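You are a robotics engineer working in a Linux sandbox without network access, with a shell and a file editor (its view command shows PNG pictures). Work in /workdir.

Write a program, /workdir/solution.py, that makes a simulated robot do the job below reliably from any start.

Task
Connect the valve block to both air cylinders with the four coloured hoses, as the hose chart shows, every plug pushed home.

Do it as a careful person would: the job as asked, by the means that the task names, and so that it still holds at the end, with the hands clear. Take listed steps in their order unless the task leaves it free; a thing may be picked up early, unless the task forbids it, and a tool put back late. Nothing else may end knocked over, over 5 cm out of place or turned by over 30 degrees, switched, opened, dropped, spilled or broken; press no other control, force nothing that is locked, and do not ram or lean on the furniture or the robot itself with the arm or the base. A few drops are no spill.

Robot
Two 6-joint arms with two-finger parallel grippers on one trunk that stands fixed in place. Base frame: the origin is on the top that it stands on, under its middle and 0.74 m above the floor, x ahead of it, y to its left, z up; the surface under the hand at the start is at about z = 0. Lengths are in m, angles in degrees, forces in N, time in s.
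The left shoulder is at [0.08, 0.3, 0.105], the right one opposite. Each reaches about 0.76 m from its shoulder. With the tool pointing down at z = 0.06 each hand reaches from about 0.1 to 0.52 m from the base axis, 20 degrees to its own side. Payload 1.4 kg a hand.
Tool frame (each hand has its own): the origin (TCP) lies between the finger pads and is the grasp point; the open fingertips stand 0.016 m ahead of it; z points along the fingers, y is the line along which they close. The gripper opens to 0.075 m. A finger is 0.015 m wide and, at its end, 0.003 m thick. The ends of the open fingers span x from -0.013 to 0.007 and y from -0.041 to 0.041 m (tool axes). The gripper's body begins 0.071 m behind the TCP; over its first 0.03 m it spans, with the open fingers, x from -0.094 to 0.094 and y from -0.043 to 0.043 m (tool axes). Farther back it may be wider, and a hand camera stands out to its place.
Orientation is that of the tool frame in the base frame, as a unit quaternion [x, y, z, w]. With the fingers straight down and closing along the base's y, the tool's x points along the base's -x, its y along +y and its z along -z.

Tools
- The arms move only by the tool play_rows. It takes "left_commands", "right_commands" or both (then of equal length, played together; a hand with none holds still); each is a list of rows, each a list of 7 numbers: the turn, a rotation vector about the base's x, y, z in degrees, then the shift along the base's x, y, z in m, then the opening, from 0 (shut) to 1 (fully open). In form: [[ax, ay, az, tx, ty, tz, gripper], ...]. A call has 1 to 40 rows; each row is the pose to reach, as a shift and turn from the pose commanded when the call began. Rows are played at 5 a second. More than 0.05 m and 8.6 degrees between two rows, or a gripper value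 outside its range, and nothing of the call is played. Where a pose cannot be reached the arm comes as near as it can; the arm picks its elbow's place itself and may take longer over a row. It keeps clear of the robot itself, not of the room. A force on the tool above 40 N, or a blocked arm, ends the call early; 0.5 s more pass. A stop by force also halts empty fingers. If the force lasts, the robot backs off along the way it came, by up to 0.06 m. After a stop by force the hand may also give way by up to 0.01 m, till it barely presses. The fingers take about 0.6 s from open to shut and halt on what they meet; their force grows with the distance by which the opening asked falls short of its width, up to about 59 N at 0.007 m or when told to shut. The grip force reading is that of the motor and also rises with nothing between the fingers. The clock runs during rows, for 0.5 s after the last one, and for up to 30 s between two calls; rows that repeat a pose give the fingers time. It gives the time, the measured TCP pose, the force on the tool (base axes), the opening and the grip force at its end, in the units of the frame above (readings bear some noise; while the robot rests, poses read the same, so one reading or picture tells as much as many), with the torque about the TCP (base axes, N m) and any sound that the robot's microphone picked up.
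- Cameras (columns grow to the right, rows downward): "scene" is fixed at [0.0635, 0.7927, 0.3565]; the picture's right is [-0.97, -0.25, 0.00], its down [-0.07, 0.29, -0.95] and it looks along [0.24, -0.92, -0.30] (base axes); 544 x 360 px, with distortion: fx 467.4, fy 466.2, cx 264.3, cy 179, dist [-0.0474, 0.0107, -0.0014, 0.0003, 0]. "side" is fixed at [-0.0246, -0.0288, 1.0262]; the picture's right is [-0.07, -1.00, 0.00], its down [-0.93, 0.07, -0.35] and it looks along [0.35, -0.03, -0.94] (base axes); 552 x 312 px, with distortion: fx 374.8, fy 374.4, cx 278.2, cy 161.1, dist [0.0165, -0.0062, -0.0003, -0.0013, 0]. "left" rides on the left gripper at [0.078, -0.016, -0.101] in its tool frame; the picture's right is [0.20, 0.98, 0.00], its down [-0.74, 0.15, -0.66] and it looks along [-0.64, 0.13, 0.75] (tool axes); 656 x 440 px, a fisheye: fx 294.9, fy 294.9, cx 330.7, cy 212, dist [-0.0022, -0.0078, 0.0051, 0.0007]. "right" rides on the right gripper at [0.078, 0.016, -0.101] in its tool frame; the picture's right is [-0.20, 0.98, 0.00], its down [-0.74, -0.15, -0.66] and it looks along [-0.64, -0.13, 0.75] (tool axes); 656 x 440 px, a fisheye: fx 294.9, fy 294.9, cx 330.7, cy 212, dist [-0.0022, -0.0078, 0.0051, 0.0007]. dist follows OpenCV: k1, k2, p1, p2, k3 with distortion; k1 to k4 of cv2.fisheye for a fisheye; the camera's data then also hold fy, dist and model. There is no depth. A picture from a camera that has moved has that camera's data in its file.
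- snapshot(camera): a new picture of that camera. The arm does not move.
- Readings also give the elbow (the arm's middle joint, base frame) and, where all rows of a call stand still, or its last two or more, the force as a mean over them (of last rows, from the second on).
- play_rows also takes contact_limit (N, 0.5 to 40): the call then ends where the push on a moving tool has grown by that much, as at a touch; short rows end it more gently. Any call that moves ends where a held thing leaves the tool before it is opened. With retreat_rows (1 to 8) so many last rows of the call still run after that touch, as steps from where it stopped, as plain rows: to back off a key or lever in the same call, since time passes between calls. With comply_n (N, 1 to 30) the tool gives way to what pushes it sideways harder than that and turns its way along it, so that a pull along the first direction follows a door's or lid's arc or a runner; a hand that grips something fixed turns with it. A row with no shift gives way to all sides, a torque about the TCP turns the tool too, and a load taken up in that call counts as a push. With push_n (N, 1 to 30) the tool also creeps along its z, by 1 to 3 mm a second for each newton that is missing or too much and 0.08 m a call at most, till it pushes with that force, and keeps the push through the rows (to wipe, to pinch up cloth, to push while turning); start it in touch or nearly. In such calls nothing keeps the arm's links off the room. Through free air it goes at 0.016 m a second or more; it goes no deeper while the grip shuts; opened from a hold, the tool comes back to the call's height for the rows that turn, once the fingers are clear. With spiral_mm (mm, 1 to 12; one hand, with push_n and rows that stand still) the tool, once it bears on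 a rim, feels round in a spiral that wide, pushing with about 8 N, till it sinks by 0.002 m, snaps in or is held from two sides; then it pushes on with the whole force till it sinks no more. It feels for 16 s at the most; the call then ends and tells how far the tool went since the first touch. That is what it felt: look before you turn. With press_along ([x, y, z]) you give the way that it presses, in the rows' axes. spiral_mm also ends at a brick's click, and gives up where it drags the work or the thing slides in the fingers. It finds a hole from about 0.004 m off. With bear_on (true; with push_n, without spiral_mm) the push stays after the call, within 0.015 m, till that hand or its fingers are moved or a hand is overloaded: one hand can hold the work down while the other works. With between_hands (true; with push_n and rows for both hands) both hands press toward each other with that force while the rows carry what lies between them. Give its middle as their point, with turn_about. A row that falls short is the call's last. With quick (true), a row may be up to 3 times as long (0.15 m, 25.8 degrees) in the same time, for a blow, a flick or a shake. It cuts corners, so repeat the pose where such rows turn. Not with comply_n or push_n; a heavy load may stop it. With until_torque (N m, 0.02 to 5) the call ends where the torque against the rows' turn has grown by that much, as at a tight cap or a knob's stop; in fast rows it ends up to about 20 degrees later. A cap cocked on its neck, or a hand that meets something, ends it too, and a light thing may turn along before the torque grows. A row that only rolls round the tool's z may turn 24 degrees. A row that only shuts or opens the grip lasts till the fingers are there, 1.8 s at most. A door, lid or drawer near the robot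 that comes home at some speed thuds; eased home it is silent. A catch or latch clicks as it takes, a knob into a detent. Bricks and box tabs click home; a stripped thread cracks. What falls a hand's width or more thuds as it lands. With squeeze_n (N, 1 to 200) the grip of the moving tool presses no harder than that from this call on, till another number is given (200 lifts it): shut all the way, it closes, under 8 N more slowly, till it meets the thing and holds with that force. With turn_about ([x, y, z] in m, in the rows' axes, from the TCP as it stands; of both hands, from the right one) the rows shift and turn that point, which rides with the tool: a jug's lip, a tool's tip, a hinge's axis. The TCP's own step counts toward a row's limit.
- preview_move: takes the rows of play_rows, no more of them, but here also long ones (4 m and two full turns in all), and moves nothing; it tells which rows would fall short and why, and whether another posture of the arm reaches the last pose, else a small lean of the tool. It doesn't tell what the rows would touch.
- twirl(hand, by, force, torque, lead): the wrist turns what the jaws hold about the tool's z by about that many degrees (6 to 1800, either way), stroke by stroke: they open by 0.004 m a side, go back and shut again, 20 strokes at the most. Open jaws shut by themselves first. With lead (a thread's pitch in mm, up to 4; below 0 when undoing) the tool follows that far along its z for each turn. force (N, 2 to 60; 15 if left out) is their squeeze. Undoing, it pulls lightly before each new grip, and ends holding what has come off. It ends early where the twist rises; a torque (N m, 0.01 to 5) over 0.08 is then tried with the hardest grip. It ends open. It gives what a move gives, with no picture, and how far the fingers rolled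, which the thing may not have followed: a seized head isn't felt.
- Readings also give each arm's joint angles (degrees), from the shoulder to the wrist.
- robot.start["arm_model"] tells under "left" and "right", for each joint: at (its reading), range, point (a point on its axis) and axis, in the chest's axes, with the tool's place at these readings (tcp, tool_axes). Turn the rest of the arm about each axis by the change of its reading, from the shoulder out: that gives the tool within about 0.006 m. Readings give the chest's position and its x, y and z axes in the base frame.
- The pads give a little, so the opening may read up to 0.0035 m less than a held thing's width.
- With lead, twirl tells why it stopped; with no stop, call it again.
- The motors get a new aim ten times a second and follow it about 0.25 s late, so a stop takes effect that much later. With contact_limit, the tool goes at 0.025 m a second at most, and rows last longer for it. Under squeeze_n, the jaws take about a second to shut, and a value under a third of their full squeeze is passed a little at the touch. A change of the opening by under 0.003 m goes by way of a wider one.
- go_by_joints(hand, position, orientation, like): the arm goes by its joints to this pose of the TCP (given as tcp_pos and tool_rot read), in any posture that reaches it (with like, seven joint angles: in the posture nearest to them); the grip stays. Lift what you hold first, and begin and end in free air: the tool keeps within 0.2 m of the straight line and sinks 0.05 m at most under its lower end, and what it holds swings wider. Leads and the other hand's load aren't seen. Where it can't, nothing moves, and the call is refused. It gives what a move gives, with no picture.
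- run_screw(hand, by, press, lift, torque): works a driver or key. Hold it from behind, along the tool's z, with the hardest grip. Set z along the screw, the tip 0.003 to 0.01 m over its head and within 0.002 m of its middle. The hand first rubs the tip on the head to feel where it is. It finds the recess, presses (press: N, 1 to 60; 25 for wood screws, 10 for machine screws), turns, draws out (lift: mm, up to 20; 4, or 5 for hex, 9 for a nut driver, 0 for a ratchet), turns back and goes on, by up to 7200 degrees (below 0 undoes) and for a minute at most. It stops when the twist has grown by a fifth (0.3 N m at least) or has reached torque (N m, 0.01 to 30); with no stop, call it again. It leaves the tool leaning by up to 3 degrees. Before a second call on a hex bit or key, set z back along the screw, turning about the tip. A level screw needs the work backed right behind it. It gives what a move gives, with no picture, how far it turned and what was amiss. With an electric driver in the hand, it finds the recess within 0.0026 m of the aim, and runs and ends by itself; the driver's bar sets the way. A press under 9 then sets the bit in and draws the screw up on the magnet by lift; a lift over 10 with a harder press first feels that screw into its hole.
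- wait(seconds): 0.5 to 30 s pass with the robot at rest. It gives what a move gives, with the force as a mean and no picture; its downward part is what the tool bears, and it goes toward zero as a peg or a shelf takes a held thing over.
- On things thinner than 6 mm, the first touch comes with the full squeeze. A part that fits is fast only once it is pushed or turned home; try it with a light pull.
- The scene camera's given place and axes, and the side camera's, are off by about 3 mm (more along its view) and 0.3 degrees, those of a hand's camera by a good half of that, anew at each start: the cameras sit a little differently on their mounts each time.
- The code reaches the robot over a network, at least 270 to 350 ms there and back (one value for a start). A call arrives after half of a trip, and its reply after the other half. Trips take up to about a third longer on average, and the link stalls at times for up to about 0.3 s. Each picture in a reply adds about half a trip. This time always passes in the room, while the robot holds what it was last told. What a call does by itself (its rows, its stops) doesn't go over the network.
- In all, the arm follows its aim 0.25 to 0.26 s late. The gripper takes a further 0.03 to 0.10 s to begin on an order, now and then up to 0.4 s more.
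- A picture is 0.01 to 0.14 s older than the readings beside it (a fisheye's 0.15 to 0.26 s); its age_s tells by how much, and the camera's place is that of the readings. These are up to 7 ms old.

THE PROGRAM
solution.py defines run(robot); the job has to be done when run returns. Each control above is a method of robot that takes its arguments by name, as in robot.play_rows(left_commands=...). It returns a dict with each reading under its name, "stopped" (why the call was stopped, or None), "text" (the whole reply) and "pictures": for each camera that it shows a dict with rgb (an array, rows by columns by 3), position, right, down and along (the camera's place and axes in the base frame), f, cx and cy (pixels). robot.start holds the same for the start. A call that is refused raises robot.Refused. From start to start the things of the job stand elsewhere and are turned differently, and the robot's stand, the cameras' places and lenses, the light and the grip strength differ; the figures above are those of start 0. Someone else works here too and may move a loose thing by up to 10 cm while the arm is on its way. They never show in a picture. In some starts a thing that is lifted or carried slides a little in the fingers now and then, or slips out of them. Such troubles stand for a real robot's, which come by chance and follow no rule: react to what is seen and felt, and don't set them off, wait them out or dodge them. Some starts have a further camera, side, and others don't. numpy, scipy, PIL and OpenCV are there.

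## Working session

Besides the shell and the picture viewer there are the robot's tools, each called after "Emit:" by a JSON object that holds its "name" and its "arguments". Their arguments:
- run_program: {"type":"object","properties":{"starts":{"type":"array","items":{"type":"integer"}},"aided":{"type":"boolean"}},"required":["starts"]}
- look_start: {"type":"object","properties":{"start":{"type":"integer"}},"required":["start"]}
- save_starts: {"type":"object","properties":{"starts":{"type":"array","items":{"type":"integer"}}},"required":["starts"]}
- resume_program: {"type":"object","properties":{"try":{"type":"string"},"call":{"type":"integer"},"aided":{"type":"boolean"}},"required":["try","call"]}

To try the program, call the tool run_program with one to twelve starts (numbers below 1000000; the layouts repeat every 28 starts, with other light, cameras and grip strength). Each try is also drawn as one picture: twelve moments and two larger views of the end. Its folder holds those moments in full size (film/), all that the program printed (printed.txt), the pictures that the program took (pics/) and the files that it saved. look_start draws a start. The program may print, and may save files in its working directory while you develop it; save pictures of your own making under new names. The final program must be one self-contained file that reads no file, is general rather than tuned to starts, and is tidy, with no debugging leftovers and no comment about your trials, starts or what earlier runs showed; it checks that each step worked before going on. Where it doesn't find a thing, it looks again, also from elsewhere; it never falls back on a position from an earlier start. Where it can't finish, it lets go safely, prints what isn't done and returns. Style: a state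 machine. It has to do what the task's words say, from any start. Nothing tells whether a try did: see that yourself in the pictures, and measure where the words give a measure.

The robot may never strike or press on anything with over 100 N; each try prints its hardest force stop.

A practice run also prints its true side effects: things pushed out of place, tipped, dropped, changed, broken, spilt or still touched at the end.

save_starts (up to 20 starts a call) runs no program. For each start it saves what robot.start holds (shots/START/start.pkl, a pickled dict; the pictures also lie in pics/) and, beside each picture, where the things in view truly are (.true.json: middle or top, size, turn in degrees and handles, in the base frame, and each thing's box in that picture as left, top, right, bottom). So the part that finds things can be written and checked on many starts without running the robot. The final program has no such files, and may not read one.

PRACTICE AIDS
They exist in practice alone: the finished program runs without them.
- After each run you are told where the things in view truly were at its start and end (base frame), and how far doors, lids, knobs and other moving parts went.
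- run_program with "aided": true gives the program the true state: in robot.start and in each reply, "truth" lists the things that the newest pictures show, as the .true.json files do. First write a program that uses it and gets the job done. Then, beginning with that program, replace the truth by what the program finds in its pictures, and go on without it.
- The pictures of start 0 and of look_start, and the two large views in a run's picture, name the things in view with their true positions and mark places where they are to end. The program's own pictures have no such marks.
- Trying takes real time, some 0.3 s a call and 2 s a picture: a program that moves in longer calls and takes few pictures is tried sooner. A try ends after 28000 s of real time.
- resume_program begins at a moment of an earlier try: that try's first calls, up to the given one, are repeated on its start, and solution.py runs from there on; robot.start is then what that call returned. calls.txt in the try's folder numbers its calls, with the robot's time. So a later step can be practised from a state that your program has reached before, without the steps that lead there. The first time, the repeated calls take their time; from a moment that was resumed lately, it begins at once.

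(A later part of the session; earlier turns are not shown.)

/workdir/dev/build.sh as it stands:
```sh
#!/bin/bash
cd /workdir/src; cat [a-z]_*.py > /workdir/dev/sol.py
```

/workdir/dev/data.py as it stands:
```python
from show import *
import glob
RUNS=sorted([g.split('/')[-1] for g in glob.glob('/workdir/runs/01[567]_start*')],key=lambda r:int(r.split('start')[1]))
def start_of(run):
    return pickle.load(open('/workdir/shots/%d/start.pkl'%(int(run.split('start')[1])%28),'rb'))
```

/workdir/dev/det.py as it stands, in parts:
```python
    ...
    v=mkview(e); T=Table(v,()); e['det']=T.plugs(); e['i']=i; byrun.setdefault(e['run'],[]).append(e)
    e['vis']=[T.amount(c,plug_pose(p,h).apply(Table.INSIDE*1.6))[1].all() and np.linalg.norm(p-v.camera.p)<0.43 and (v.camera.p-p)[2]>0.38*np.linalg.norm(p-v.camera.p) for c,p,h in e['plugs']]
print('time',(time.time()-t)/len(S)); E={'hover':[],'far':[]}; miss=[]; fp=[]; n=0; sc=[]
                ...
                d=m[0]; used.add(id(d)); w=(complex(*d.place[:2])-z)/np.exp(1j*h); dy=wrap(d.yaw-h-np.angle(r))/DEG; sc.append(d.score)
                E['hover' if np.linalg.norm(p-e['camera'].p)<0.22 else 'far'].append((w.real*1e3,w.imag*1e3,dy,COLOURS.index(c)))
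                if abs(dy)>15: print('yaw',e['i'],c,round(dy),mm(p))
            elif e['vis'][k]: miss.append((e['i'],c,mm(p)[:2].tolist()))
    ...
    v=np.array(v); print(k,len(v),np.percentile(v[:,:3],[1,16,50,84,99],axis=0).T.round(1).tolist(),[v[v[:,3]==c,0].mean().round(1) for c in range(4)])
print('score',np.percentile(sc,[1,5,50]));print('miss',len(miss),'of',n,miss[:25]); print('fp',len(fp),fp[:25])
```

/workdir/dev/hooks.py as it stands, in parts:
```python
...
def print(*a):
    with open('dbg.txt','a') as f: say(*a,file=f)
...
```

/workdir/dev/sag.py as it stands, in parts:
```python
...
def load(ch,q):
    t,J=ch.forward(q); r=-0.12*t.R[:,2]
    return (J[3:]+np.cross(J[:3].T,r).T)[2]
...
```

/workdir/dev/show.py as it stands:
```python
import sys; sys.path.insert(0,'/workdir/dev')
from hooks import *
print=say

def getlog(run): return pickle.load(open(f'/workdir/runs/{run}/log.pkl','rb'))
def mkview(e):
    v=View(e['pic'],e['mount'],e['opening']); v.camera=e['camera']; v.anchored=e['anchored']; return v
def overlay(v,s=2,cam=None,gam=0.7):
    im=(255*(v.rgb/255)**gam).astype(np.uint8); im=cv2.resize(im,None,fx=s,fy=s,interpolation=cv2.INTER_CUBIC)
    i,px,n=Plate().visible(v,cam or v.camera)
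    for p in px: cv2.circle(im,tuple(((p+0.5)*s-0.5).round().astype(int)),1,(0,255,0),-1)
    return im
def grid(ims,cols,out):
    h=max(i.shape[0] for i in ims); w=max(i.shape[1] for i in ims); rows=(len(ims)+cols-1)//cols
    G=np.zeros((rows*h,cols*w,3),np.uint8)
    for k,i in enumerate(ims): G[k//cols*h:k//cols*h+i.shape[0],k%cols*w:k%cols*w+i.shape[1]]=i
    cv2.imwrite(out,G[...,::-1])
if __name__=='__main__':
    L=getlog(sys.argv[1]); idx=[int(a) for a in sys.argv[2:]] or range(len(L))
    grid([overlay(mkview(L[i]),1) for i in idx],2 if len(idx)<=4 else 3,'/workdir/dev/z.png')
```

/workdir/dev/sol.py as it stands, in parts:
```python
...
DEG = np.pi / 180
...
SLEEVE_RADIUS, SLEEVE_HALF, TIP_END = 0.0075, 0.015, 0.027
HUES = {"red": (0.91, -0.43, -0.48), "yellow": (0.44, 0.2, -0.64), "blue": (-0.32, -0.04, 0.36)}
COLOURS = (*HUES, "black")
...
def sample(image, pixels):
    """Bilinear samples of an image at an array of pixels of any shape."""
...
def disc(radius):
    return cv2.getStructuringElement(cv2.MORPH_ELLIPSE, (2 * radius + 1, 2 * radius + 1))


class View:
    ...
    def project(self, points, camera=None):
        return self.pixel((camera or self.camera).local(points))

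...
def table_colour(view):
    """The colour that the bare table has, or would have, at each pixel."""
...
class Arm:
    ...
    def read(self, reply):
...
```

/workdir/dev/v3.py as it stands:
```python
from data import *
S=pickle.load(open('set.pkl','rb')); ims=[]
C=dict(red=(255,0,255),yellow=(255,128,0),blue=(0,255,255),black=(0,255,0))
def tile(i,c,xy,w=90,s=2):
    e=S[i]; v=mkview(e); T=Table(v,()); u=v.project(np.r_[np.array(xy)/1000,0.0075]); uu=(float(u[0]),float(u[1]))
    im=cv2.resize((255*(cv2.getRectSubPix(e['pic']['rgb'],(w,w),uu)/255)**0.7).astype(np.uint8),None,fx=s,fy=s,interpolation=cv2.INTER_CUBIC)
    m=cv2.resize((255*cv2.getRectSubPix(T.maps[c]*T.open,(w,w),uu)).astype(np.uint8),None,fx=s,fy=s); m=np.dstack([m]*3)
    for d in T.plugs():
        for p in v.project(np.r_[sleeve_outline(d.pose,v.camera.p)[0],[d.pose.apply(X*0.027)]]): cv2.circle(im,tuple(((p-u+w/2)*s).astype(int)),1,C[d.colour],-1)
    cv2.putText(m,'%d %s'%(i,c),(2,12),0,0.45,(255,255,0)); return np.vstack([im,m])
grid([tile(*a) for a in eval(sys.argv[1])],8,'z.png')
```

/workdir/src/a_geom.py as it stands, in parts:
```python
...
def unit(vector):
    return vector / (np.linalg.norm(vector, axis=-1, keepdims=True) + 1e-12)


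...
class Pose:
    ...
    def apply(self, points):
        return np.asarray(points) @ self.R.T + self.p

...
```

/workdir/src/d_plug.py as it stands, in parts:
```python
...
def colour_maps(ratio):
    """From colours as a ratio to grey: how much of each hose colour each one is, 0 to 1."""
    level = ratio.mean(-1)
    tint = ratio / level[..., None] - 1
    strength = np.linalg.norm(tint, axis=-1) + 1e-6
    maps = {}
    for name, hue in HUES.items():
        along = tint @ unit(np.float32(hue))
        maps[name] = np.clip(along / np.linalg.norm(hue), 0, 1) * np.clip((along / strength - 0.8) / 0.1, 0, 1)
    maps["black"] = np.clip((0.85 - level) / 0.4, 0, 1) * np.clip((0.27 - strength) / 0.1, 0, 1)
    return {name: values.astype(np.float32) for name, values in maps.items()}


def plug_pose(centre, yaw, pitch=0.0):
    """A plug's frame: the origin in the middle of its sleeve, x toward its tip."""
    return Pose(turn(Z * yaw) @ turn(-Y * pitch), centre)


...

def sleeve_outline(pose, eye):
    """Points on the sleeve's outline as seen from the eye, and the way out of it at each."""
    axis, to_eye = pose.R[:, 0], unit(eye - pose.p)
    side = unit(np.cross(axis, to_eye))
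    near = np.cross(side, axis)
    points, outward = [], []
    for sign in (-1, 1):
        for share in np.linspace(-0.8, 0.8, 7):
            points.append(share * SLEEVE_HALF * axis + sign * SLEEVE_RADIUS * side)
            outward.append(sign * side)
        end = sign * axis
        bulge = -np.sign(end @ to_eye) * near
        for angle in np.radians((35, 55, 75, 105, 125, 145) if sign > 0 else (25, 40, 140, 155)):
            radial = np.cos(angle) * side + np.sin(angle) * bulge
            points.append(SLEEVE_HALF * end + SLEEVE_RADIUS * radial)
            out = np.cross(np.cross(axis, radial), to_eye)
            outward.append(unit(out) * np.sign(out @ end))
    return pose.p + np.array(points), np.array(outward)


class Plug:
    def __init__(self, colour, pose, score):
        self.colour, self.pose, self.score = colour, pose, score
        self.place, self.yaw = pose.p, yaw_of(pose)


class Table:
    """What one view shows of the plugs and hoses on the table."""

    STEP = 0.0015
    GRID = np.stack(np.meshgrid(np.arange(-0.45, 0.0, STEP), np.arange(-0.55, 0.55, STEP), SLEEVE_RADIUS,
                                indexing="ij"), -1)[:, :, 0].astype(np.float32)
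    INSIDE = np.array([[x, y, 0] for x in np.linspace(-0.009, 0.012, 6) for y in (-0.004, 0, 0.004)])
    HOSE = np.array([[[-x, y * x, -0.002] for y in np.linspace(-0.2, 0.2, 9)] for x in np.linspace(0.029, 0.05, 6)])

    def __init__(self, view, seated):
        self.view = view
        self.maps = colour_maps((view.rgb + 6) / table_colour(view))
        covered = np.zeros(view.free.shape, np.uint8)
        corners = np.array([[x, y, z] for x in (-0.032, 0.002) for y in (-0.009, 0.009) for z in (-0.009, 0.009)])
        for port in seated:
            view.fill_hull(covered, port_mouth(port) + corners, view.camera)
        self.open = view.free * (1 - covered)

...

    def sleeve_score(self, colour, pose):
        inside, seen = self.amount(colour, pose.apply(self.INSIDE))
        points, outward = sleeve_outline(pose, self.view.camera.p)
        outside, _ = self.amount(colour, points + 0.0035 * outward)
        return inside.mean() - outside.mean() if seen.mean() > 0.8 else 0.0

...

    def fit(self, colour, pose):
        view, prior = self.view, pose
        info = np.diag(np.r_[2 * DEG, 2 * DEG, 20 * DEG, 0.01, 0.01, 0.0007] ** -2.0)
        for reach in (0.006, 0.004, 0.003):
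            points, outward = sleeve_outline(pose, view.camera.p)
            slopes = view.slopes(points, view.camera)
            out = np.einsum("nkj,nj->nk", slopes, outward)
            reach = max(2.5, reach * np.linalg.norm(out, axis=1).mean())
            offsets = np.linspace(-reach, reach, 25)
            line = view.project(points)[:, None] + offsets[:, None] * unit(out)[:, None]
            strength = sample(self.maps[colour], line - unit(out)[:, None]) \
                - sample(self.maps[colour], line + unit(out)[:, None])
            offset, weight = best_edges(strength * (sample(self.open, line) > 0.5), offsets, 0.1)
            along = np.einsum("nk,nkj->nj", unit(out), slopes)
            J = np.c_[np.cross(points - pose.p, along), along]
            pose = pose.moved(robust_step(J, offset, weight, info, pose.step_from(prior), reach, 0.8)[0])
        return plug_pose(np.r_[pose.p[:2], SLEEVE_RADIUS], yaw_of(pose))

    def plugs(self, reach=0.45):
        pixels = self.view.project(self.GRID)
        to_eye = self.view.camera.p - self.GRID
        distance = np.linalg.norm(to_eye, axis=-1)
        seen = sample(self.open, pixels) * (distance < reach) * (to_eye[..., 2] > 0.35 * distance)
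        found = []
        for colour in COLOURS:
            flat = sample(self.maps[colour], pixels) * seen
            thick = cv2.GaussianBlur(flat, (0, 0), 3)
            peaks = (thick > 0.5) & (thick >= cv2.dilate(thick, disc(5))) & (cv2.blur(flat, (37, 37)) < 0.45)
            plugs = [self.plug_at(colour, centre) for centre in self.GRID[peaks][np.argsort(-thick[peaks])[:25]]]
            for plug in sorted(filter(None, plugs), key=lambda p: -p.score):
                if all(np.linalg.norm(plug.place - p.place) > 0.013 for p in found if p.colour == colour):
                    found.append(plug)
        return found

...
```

View /workdir/dev/z.png

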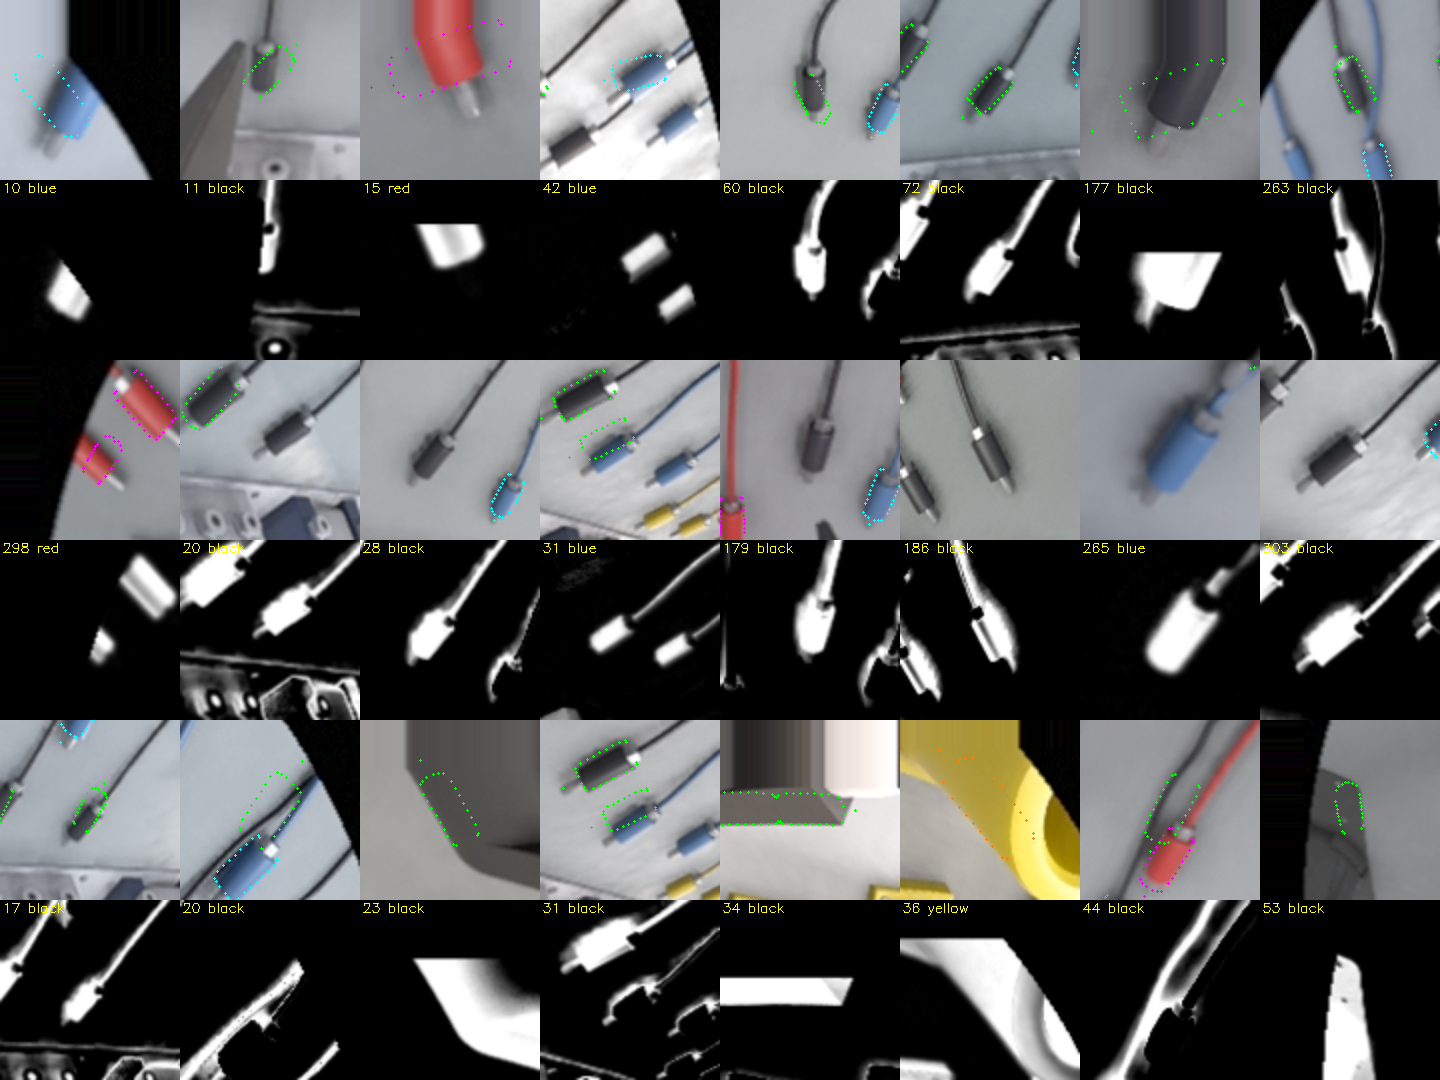

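```bash
cd /workdir; python3 - <<'EOF'
s=open('src/d_plug.py').read()
s=s.replace("""    maps["black"] = np.clip((0.85 - level) / 0.4, 0, 1) * np.clip((0.27 - strength) / 0.1, 0, 1)""",
"""    maps["black"] = np.clip((0.85 - level) / 0.55, 0, 1) * np.clip((0.27 - strength) / 0.1, 0, 1)""")
a=s.index("def sleeve_outline"); b=s.index("class Plug:")
s=s[:a]+'''# Per point of a sleeve's outline: its place along the axis (-1 to 1) and its angle round it.
OUTLINE = np.array([(t, a) for t in np.linspace(-0.8, 0.8, 7) for a in (0, 180)]
                   + [(1, a) for a in (35, 55, 75, 105, 125, 145)] + [(-1, a) for a in (25, 40, 140, 155)])


def sleeve_outline(centres, axes, eye):
    """For sleeves seen from the eye: points on their outlines, and the way out at each."""
    along, angle = OUTLINE[:, :1], OUTLINE[:, 1:] * DEG
    centres, axes = centres[..., None, :], axes[..., None, :]
    to_eye = unit(eye - centres)
    facing = (axes * to_eye).sum(-1, keepdims=True) + 1e-6
    side = unit(np.cross(axes, to_eye))
    bulge = -np.sign(along * facing) * unit(to_eye - facing * axes)
    points = centres + SLEEVE_HALF * along * axes + SLEEVE_RADIUS * (np.cos(angle) * side + np.sin(angle) * bulge)
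    outward = np.cos(angle) * np.abs(facing) * side + np.sin(angle) * along * unit(axes - facing * to_eye)
    return points, unit(outward)


'''+s[b:]
a=s.index("    INSIDE = np.array"); b=s.index("    def __init__(self, view, seated)")
s=s[:a]+'''    HOSE = np.array([[[-x, y * x, -0.002] for y in np.linspace(-0.25, 0.25, 13)] for x in np.linspace(0.029, 0.056, 7)])

'''+s[b:]
a=s.index("    def sleeve_score"); b=s.index("    def fit(self")
s=s[:a]+'''    def sleeve_score(self, colour, centres, axes):
        """How well sleeves at these places are filled with the colour, and stand out by it."""
        points, outward = sleeve_outline(centres, axes, self.view.camera.p)
        inside, seen = self.amount(colour, points - 0.003 * outward)
        outside, seen_outside = self.amount(colour, points + 0.003 * outward)
        return np.where(seen, inside - np.where(seen_outside, outside, 0.7), -0.7).mean(-1)

    def hose_score(self, colour, pose):
        """How surely a hose leaves this plug at its rear end."""
        points = pose.apply(self.HOSE)
        own, seen = self.amount(colour, points)
        any_hose = np.max([self.amount(other, points)[0] for other in HUES], 0)
        amount = np.maximum(np.clip(own / 0.45, 0, 1), 0.5 * any_hose)
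        return np.where(seen.mean(1) > 0.7, amount.max(1), 0.45).mean()

'''+s[b:]
s=s.replace("points, outward = sleeve_outline(pose, view.camera.p)","points, outward = sleeve_outline(pose.p, pose.R[:, 0], view.camera.p)")
a=s.index("    def plugs(self")
s=s[:a]+'''    def plugs(self):
        pixels = self.view.project(self.GRID)
        to_eye = self.view.camera.p - self.GRID
        distance = np.linalg.norm(to_eye, axis=-1)
        seen = (sample(self.open, pixels) * (distance < 0.45) * (to_eye[..., 2] > 0.35 * distance)).astype(np.float32)
        found = []
        for colour in COLOURS:
            flat = sample(self.maps[colour], pixels) * seen
            thick = cv2.GaussianBlur(flat, (0, 0), 2.2)
            peaks = (thick > 0.5) & (thick >= cv2.dilate(thick, disc(3))) & (cv2.blur(flat, (27, 27)) < 0.45)
            plugs = [self.plug_at(colour, centre) for centre in self.GRID[peaks][np.argsort(-thick[peaks])[:30]]]
            for plug in sorted(filter(None, plugs), key=lambda p: -p.score):
                if all(np.linalg.norm(plug.place - p.place) > 0.013 for p in found if p.colour == colour):
                    found.append(plug)
        return found

    def plug_at(self, colour, centre):
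        yaws, ahead, aside = np.meshgrid(np.arange(15) * 12 * DEG, np.linspace(-0.009, 0.009, 7), (-0.002, 0, 0.002))
        yaws = yaws.ravel()
        axes = np.c_[np.cos(yaws), np.sin(yaws), 0 * yaws]
        centres = centre + ahead.reshape(-1, 1) * axes + aside.reshape(-1, 1) * np.cross(Z, axes)
        scores = self.sleeve_score(colour, centres, axes)
        if scores.max() < 0.3:
            return None
        ends = [plug_pose(centres[scores.argmax()], yaws[scores.argmax()] + flip) for flip in (0, np.pi)]
        pose = self.fit(colour, max(ends, key=lambda end: self.hose_score(colour, end)))
        score = self.sleeve_score(colour, pose.p, pose.R[:, 0]) * (1.25 if colour == "black" else 1)
        return Plug(colour, pose, score + 0.2 * self.hose_score(colour, pose)) if score > 0.45 else None
'''
s=s.replace("STEP = 0.0015","STEP = 0.002").replace("for reach in (0.006, 0.004, 0.003):","for reach in (0.004, 0.003):")
open('src/d_plug.py','w').write(s)
s=open('dev/det.py').read()
s=s.replace("plug_pose(p,h).apply(Table.INSIDE*1.6)","plug_pose(p,h).apply(np.array([[x,y,0] for x in (-.024,0,.022) for y in (-.013,.013)]))")
s=s.replace("print('score'","print('black',np.percentile([d.score for e in S for d in e['det'] if d.colour=='black'],[1,5,25,50]));print('score'")
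open('dev/det.py','w').write(s)
s=open('dev/v3.py').read()
s=s.replace("sleeve_outline(d.pose,v.camera.p)","sleeve_outline(d.pose.p,d.pose.R[:,0],v.camera.p)")
open('dev/v3.py','w').write(s)
EOF
bash dev/build.sh; cd dev; python3 det.py
```

```text
time 0.2205663595043245
yaw 28 black 15 [-125.6  -95.2    7.5]
yaw 31 black 16 [-125.6  -95.2    7.5]
yaw 64 yellow -131 [-50.9 245.4   7.5]
yaw 82 black 17 [-103.3  -96.1    7.5]
yaw 104 black 17 [-86.6   2.4   7.5]
yaw 115 black -20 [-141.8  -30.8    7.5]
yaw 117 black -19 [-122.9   46.9    7.5]
yaw 121 black 179 [-33.3 -30.1   7.5]
yaw 134 black -17 [-61.2 -36.9   7.5]
yaw 135 black -153 [-61.2 -36.9   7.5]
yaw 135 black -15 [ -98.6 -106.8    7.5]
yaw 154 black 176 [-48.8 -97.    7.5]
yaw 171 yellow 52 [-82.  230.3   7.5]
yaw 186 black -27 [-92.3 -59.5   7.5]
yaw 186 black 162 [ -59.5 -132.1    7.5]
yaw 188 black -22 [ -59.5 -132.1    7.5]
yaw 191 black 18 [-92.3 -59.5   7.5]
yaw 192 yellow -130 [-55.7 299.7   7.5]
yaw 197 black -21 [-81.8 -16.2   7.5]
yaw 198 black -45 [-67.4 -95.3   7.5]
yaw 206 black 153 [ -98.2 -125.4    7.5]
yaw 209 black 32 [ -98.2 -125.4    7.5]
yaw 219 black 152 [-69.5 -54.5   7.5]
yaw 226 yellow -148 [-138.5  152.     7.5]
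yaw 242 blue 155 [-101.6  -79.     7.5]
yaw 245 yellow -144 [-155.3  204.5    7.5]
yaw 248 black 21 [-101.8  -29.8    7.5]
yaw 249 red -41 [ -67.8 -309.5    7.5]
yaw 255 black 20 [-79.8 -96.4   7.5]
yaw 256 black 25 [-65.3 -18.1   7.5]
yaw 257 black 16 [-79.8 -96.4   7.5]
yaw 259 black 16 [-65.3 -18.1   7.5]
yaw 260 black 26 [-79.8 -96.4   7.5]
yaw 263 black -170 [-121.1    0.9    7.5]
yaw 265 black -170 [-121.1    0.9    7.5]
yaw 266 black 15 [-121.1    0.9    7.5]
yaw 268 black -170 [-121.1    0.9    7.5]
yaw 269 black -179 [-121.1    0.9    7.5]
yaw 276 black 21 [-40.3  48.9   7.5]
yaw 289 black 15 [-83.8 -36.4   7.5]
yaw 297 black 165 [ -94.5 -102.5    7.5]
yaw 303 blue -131 [-151.4  116.6    7.5]
hover 334 [[-3.0, -1.2, 0.0, 2.1, 7.7], [-3.0, -0.8, 0.1, 0.9, 2.0], [-10.4, -0.9, -0.0, 1.0, 12.1]] [np.float64(0.8), np.float64(0.3), np.float64(0.3), np.float64(0.5)]
far 1193 [[-5.1, -2.1, -0.6, 2.1, 6.4], [-4.7, -1.2, 0.1, 1.5, 4.1], [-21.1, -1.5, 0.2, 2.4, 20.4]] [np.float64(0.0), np.float64(0.3), np.float64(-0.2), np.float64(-0.9)]
black [0.57092521 0.63212056 0.82674646 0.97812599]
score [0.60211475 0.76098098 0.96859878]
miss 0 of 1278 []
fp 98 [(1, 'yellow', [-41.1, 448.9], 0.67), (1, 'black', [-127.2, 555.9], 0.91), (2, 'yellow', [-29.2, 397.2], 0.67), (2, 'black', [-131.1, 552.8], 0.71), (15, 'black', [-157.4, -12.2], 0.68), (16, 'black', [-85.1, -31.7], 0.6), (23, 'black', [-267.4, 329.1], 0.58), (24, 'black', [-111.2, 554.3], 0.57), (25, 'blue', [-14.6, 566.6], 0.66), (25, 'black', [-63.5, 556.4], 0.71), (34, 'black', [-268.4, 386.1], 0.72), (34, 'black', [-263.6, 352.9], 0.71), (34, 'black', [-265.8, 369.4], 0.66), (35, 'black', [-115.7, 550.9], 0.62), (36, 'black', [-124.0, 48.5], 0.89), (38, 'black', [-201.9, 41.0], 0.71), (39, 'black', [-195.7, 41.4], 0.68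), (44, 'black', [-160.3, -105.4], 0.73), (45, 'black', [-157.0, -103.6], 0.67), (49, 'black', [-216.2, -116.4], 0.73), (49, 'black', [-144.9, -111.2], 0.73), (53, 'black', [-152.7, -103.4], 0.7), (63, 'black', [-316.9, -306.8], 0.69), (67, 'black', [-110.1, 550.3], 0.77), (68, 'black', [-90.7, -22.9], 0.66)]
```

```bash
cd /workdir/dev; cat > v4.py <<'EOF'
from data import *
S=pickle.load(open('set.pkl','rb')); ims=[]
def tile(i,xy,w=60,s=3):
    e=S[i]; v=mkview(e); T=Table(v,()); u=v.project(np.r_[np.array(xy)/1000,0.0075]); uu=(float(u[0]),float(u[1]))
    im=cv2.resize((255*(cv2.getRectSubPix(e['pic']['rgb'],(w,w),uu)/255)**0.7).astype(np.uint8),None,fx=s,fy=s,interpolation=cv2.INTER_CUBIC)
    lev=((v.rgb+6)/table_colour(v)).mean(-1).astype(np.float32)
    m=cv2.resize(cv2.getRectSubPix(lev,(w,w),uu),None,fx=s,fy=s); pal=np.array([[0,0,0],[0,0,0],[0,0,160],[0,120,255],[0,200,0],[255,255,0],[255,120,0],[200,0,0],[150,150,150],[220,220,220],[255,255,255]],np.uint8)
    m=pal[np.clip((m*10).astype(int),0,10)]
    for d in T.plugs():
        for p in v.project(np.r_[sleeve_outline(d.pose.p,d.pose.R[:,0],v.camera.p)[0],[d.pose.apply(X*0.027)]]): cv2.circle(im,tuple(((p-u+w/2)*s).astype(int)),1,(0,255,0),-1)
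    cv2.putText(m,'%d'%(i),(2,12),0,0.45,(0,0,0)); return np.vstack([im,m])
grid([tile(*a) for a in eval(sys.argv[1])],8,'z.png')
EOF
python3 v4.py "[(28,(-125,-95)),(104,(-86,2)),(121,(-33,-30)),(135,(-61,-37)),(154,(-49,-97)),(186,(-92,-59)),(198,(-67,-95)),(209,(-98,-125)),(256,(-65,-18)),(268,(-121,1)),(36,(-124,48)),(38,(-202,41)),(45,(-157,-103)),(68,(-90,-23)),(64,(-51,245)),(226,(-138,152))]"
```

```text
(no output)
```

View /workdir/dev/z.png

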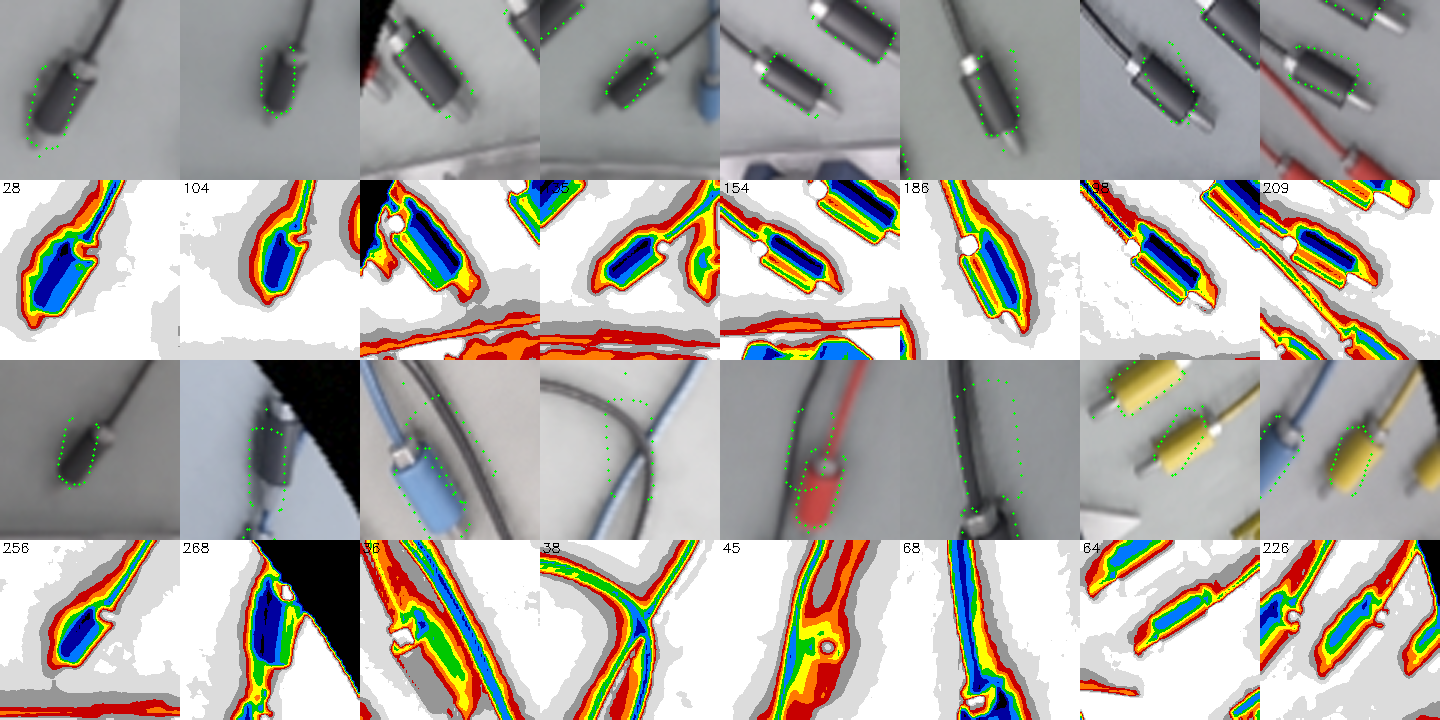

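```bash
cd /workdir; python3 - <<'EOF'
s=open('src/d_plug.py').read()
s=s.replace("""np.clip((0.85 - level) / 0.55, 0, 1) * np.clip""","""np.clip(-np.log(level) - 0.15, 0, 1.3) * np.clip""")
a=s.index("    HOSE = np.array"); b=s.index("    def __init__(self, view, seated)")
s=s[:a]+"\n"+s[b:]
a=s.index("    def sleeve_score"); b=s.index("    def fit(self")
s=s[:a]+'''    def sleeve_score(self, colour, centres, axes):
        """How well sleeves at these places are filled with the colour, and stand out by it."""
        points, outward = sleeve_outline(centres, axes, self.view.camera.p)
        inside, seen = self.amount(colour, points - 0.002 * outward)
        outside, seen_outside = self.amount(colour, points + 0.002 * outward)
        core = self.amount(colour, points - 0.0055 * outward)[0]
        contrast = np.where(seen & seen_outside, np.minimum(inside - outside, 0.55), -0.2) / 0.55
        return contrast.mean(-1) * np.minimum(core / 0.75, 1).mean(-1) ** 2

    def hose_score(self, colour, centres, axes):
        """How surely hoses leave these sleeves at their rear ends."""
        back, aside = np.meshgrid(np.linspace(0.029, 0.05, 6), np.linspace(-0.1, 0.1, 5), indexing="ij")
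        way = aside[..., None] * np.cross(Z, axes)[..., None, None, :] - axes[..., None, None, :]
        amount, seen = self.amount(colour, centres[..., None, None, :] + back[..., None] * way - 0.001 * Z)
        return np.where(seen.mean(-1) > 0.7, np.minimum(amount.max(-1) / 0.6, 1), 0.5).mean(-1)

'''+s[b:]
a=s.index("    def plug_at(self")
s=s[:a]+'''    def plug_at(self, colour, centre):
        yaw = 0.0
        for turns, shift in ((np.arange(30) * 12, 0.009), (np.linspace(-9, 9, 7), 0.003)):
            yaws, ahead, aside = np.meshgrid(yaw + turns * DEG, np.linspace(-1, 1, 7), np.linspace(-0.3, 0.3, 3))
            axes = np.c_[np.cos(yaws.ravel()), np.sin(yaws.ravel()), np.zeros(yaws.size)]
            centres = centre + shift * (ahead.reshape(-1, 1) * axes + aside.reshape(-1, 1) * np.cross(Z, axes))
            scores = self.sleeve_score(colour, centres, axes) * (2 + self.hose_score(colour, centres, axes)) / 3
            centre, yaw, score = centres[scores.argmax()], yaws.ravel()[scores.argmax()], scores.max()
            if score < 0.25:
                return None
        return Plug(colour, self.fit(colour, plug_pose(centre, yaw)), score) if score > 0.35 else None
'''
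s=s.replace("for reach in (0.004, 0.003):","for reach in (0.002, 0.0015):").replace("max(2.5, reach","max(1.5, reach").replace("0.35 * distance","0.42 * distance").replace("np.r_[2 * DEG, 2 * DEG, 20 * DEG, 0.01, 0.01, 0.0007]","np.r_[2 * DEG, 2 * DEG, 4 * DEG, 0.002, 0.002, 0.0007]")
open('src/d_plug.py','w').write(s)
s=open('dev/det.py').read()
s=s.replace("0.38*np","0.45*np").replace("print('fp',len(fp),fp[:25])","print('fp',len(fp),sorted(fp,key=lambda f:-f[3])[:25])").replace("round(dy),mm(p))","round(dy),mm(p),round(d.score,2))")
s=s.replace("E['hover' if np.linalg.norm(p-e['camera'].p)<0.22 else 'far']","E['hover' if e['tag']=='hover' and np.linalg.norm(p[:2]-e['tool'].p[:2])<0.025 else 'far']")
open('dev/det.py','w').write(s)
EOF
bash dev/build.sh; cd dev; python3 det.py
```

```text
time 0.28753464104699306
yaw 9 blue 19 [-66.8  94.    7.5] 0.56
yaw 20 black 32 [-36.7  49.6   7.5] 0.52
yaw 35 black 176 [-51.  -47.2   7.5] 0.4
yaw 42 blue -25 [-101.9   28.2    7.5] 0.5
yaw 47 black -17 [-95.8  -6.4   7.5] 0.58
yaw 48 black -23 [-73.4 -83.9   7.5] 0.44
yaw 52 black 23 [-95.8  -6.4   7.5] 0.65
yaw 57 blue -19 [-104.4   12.7    7.5] 0.51
yaw 64 yellow -32 [-78.6 170.6   7.5] 0.45
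yaw 100 black 172 [-86.6   2.4   7.5] 0.36
yaw 114 black -15 [-122.9   46.9    7.5] 0.72
yaw 121 black -37 [-33.3 -30.1   7.5] 0.48
yaw 135 black 24 [-61.2 -36.9   7.5] 0.57
yaw 142 black -27 [-79.4 -52.7   7.5] 0.38
yaw 151 blue 179 [-127.6  110.4    7.5] 0.39
yaw 154 black 150 [-76.8 -21.7   7.5] 0.37
yaw 161 black 20 [-76.8 -21.7   7.5] 0.67
yaw 165 black 173 [ -33.8 -104.3    7.5] 0.56
yaw 188 black 22 [ -59.5 -132.1    7.5] 0.42
yaw 192 yellow 27 [-74.  222.    7.5] 0.51
yaw 193 black -176 [ -59.5 -132.1    7.5] 0.36
yaw 197 black -39 [-81.8 -16.2   7.5] 0.41
yaw 198 black 141 [-81.8 -16.2   7.5] 0.36
yaw 199 black 163 [-67.4 -95.3   7.5] 0.37
yaw 219 black -29 [-69.5 -54.5   7.5] 0.36
yaw 229 black 175 [-59.8 -73.7   7.5] 0.41
yaw 245 yellow 17 [-155.3  204.5    7.5] 0.37
yaw 265 black 26 [-124.3   80.8    7.5] 0.69
yaw 265 black -177 [-121.1    0.9    7.5] 0.67
yaw 297 black 158 [-89.9 -23.5   7.5] 0.46
yaw 303 blue 31 [-146.    36.7    7.5] 0.43
hover 137 [[-2.8, -0.2, 0.6, 1.2, 2.4], [-1.5, -0.6, -0.0, 0.6, 1.5], [-1.7, -1.0, -0.2, 0.6, 2.3]] [np.float64(1.1), np.float64(0.3), np.float64(0.4), np.float64(0.3)]
far 1347 [[-5.9, -2.6, 0.6, 2.0, 4.1], [-4.4, -1.1, -0.1, 1.2, 3.7], [-10.7, -1.9, 0.2, 2.6, 23.7]] [np.float64(0.5), np.float64(-0.0), np.float64(0.6), np.float64(-1.1)]
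black [0.35735883 0.40696347 0.64373519 0.74113154]
score [0.4012734  0.59655485 0.82046103]
miss 5 of 1233 [(21, 'red', [-138.4, -153.1]), (186, 'black', [-92.3, -59.5]), (206, 'black', [-98.2, -125.4]), (210, 'black', [-98.2, -125.4]), (303, 'black', [-89.9, -23.5])]
fp 87 [(197, 'black', [-128.7, 553.4], 0.64), (1, 'black', [-125.9, 554.3], 0.6), (240, 'black', [-130.0, 554.6], 0.59), (242, 'blue', [3.6, 553.5], 0.58), (100, 'blue', [-14.5, 556.9], 0.57), (175, 'blue', [-15.0, 554.6], 0.57), (175, 'black', [-129.6, 554.9], 0.57), (230, 'blue', [-15.0, 559.2], 0.57), (241, 'blue', [-12.3, 554.8], 0.57), (89, 'blue', [-14.2, 558.9], 0.56), (235, 'black', [-138.3, -85.5], 0.56), (2, 'yellow', [-25.3, 397.4], 0.55), (131, 'black', [-74.7, -33.3], 0.55), (197, 'blue', [-15.1, 554.4], 0.55), (2, 'blue', [-11.3, 552.8], 0.54), (285, 'blue', [-15.6, 558.3], 0.54), (35, 'blue', [-15.3, 558.7], 0.53), (153, 'blue', [-11.3, 557.5], 0.53), (153, 'black', [-128.8, 553.1], 0.53), (263, 'blue', [-13.7, 559.5], 0.53), (1, 'yellow', [-41.4, 450.1], 0.52), (63, 'black', [-316.7, -299.5], 0.52), (93, 'black', [-276.1, -415.9], 0.52), (99, 'black', [-269.0, 396.4], 0.52), (120, 'blue', [-16.0, 555.7], 0.52)]
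```

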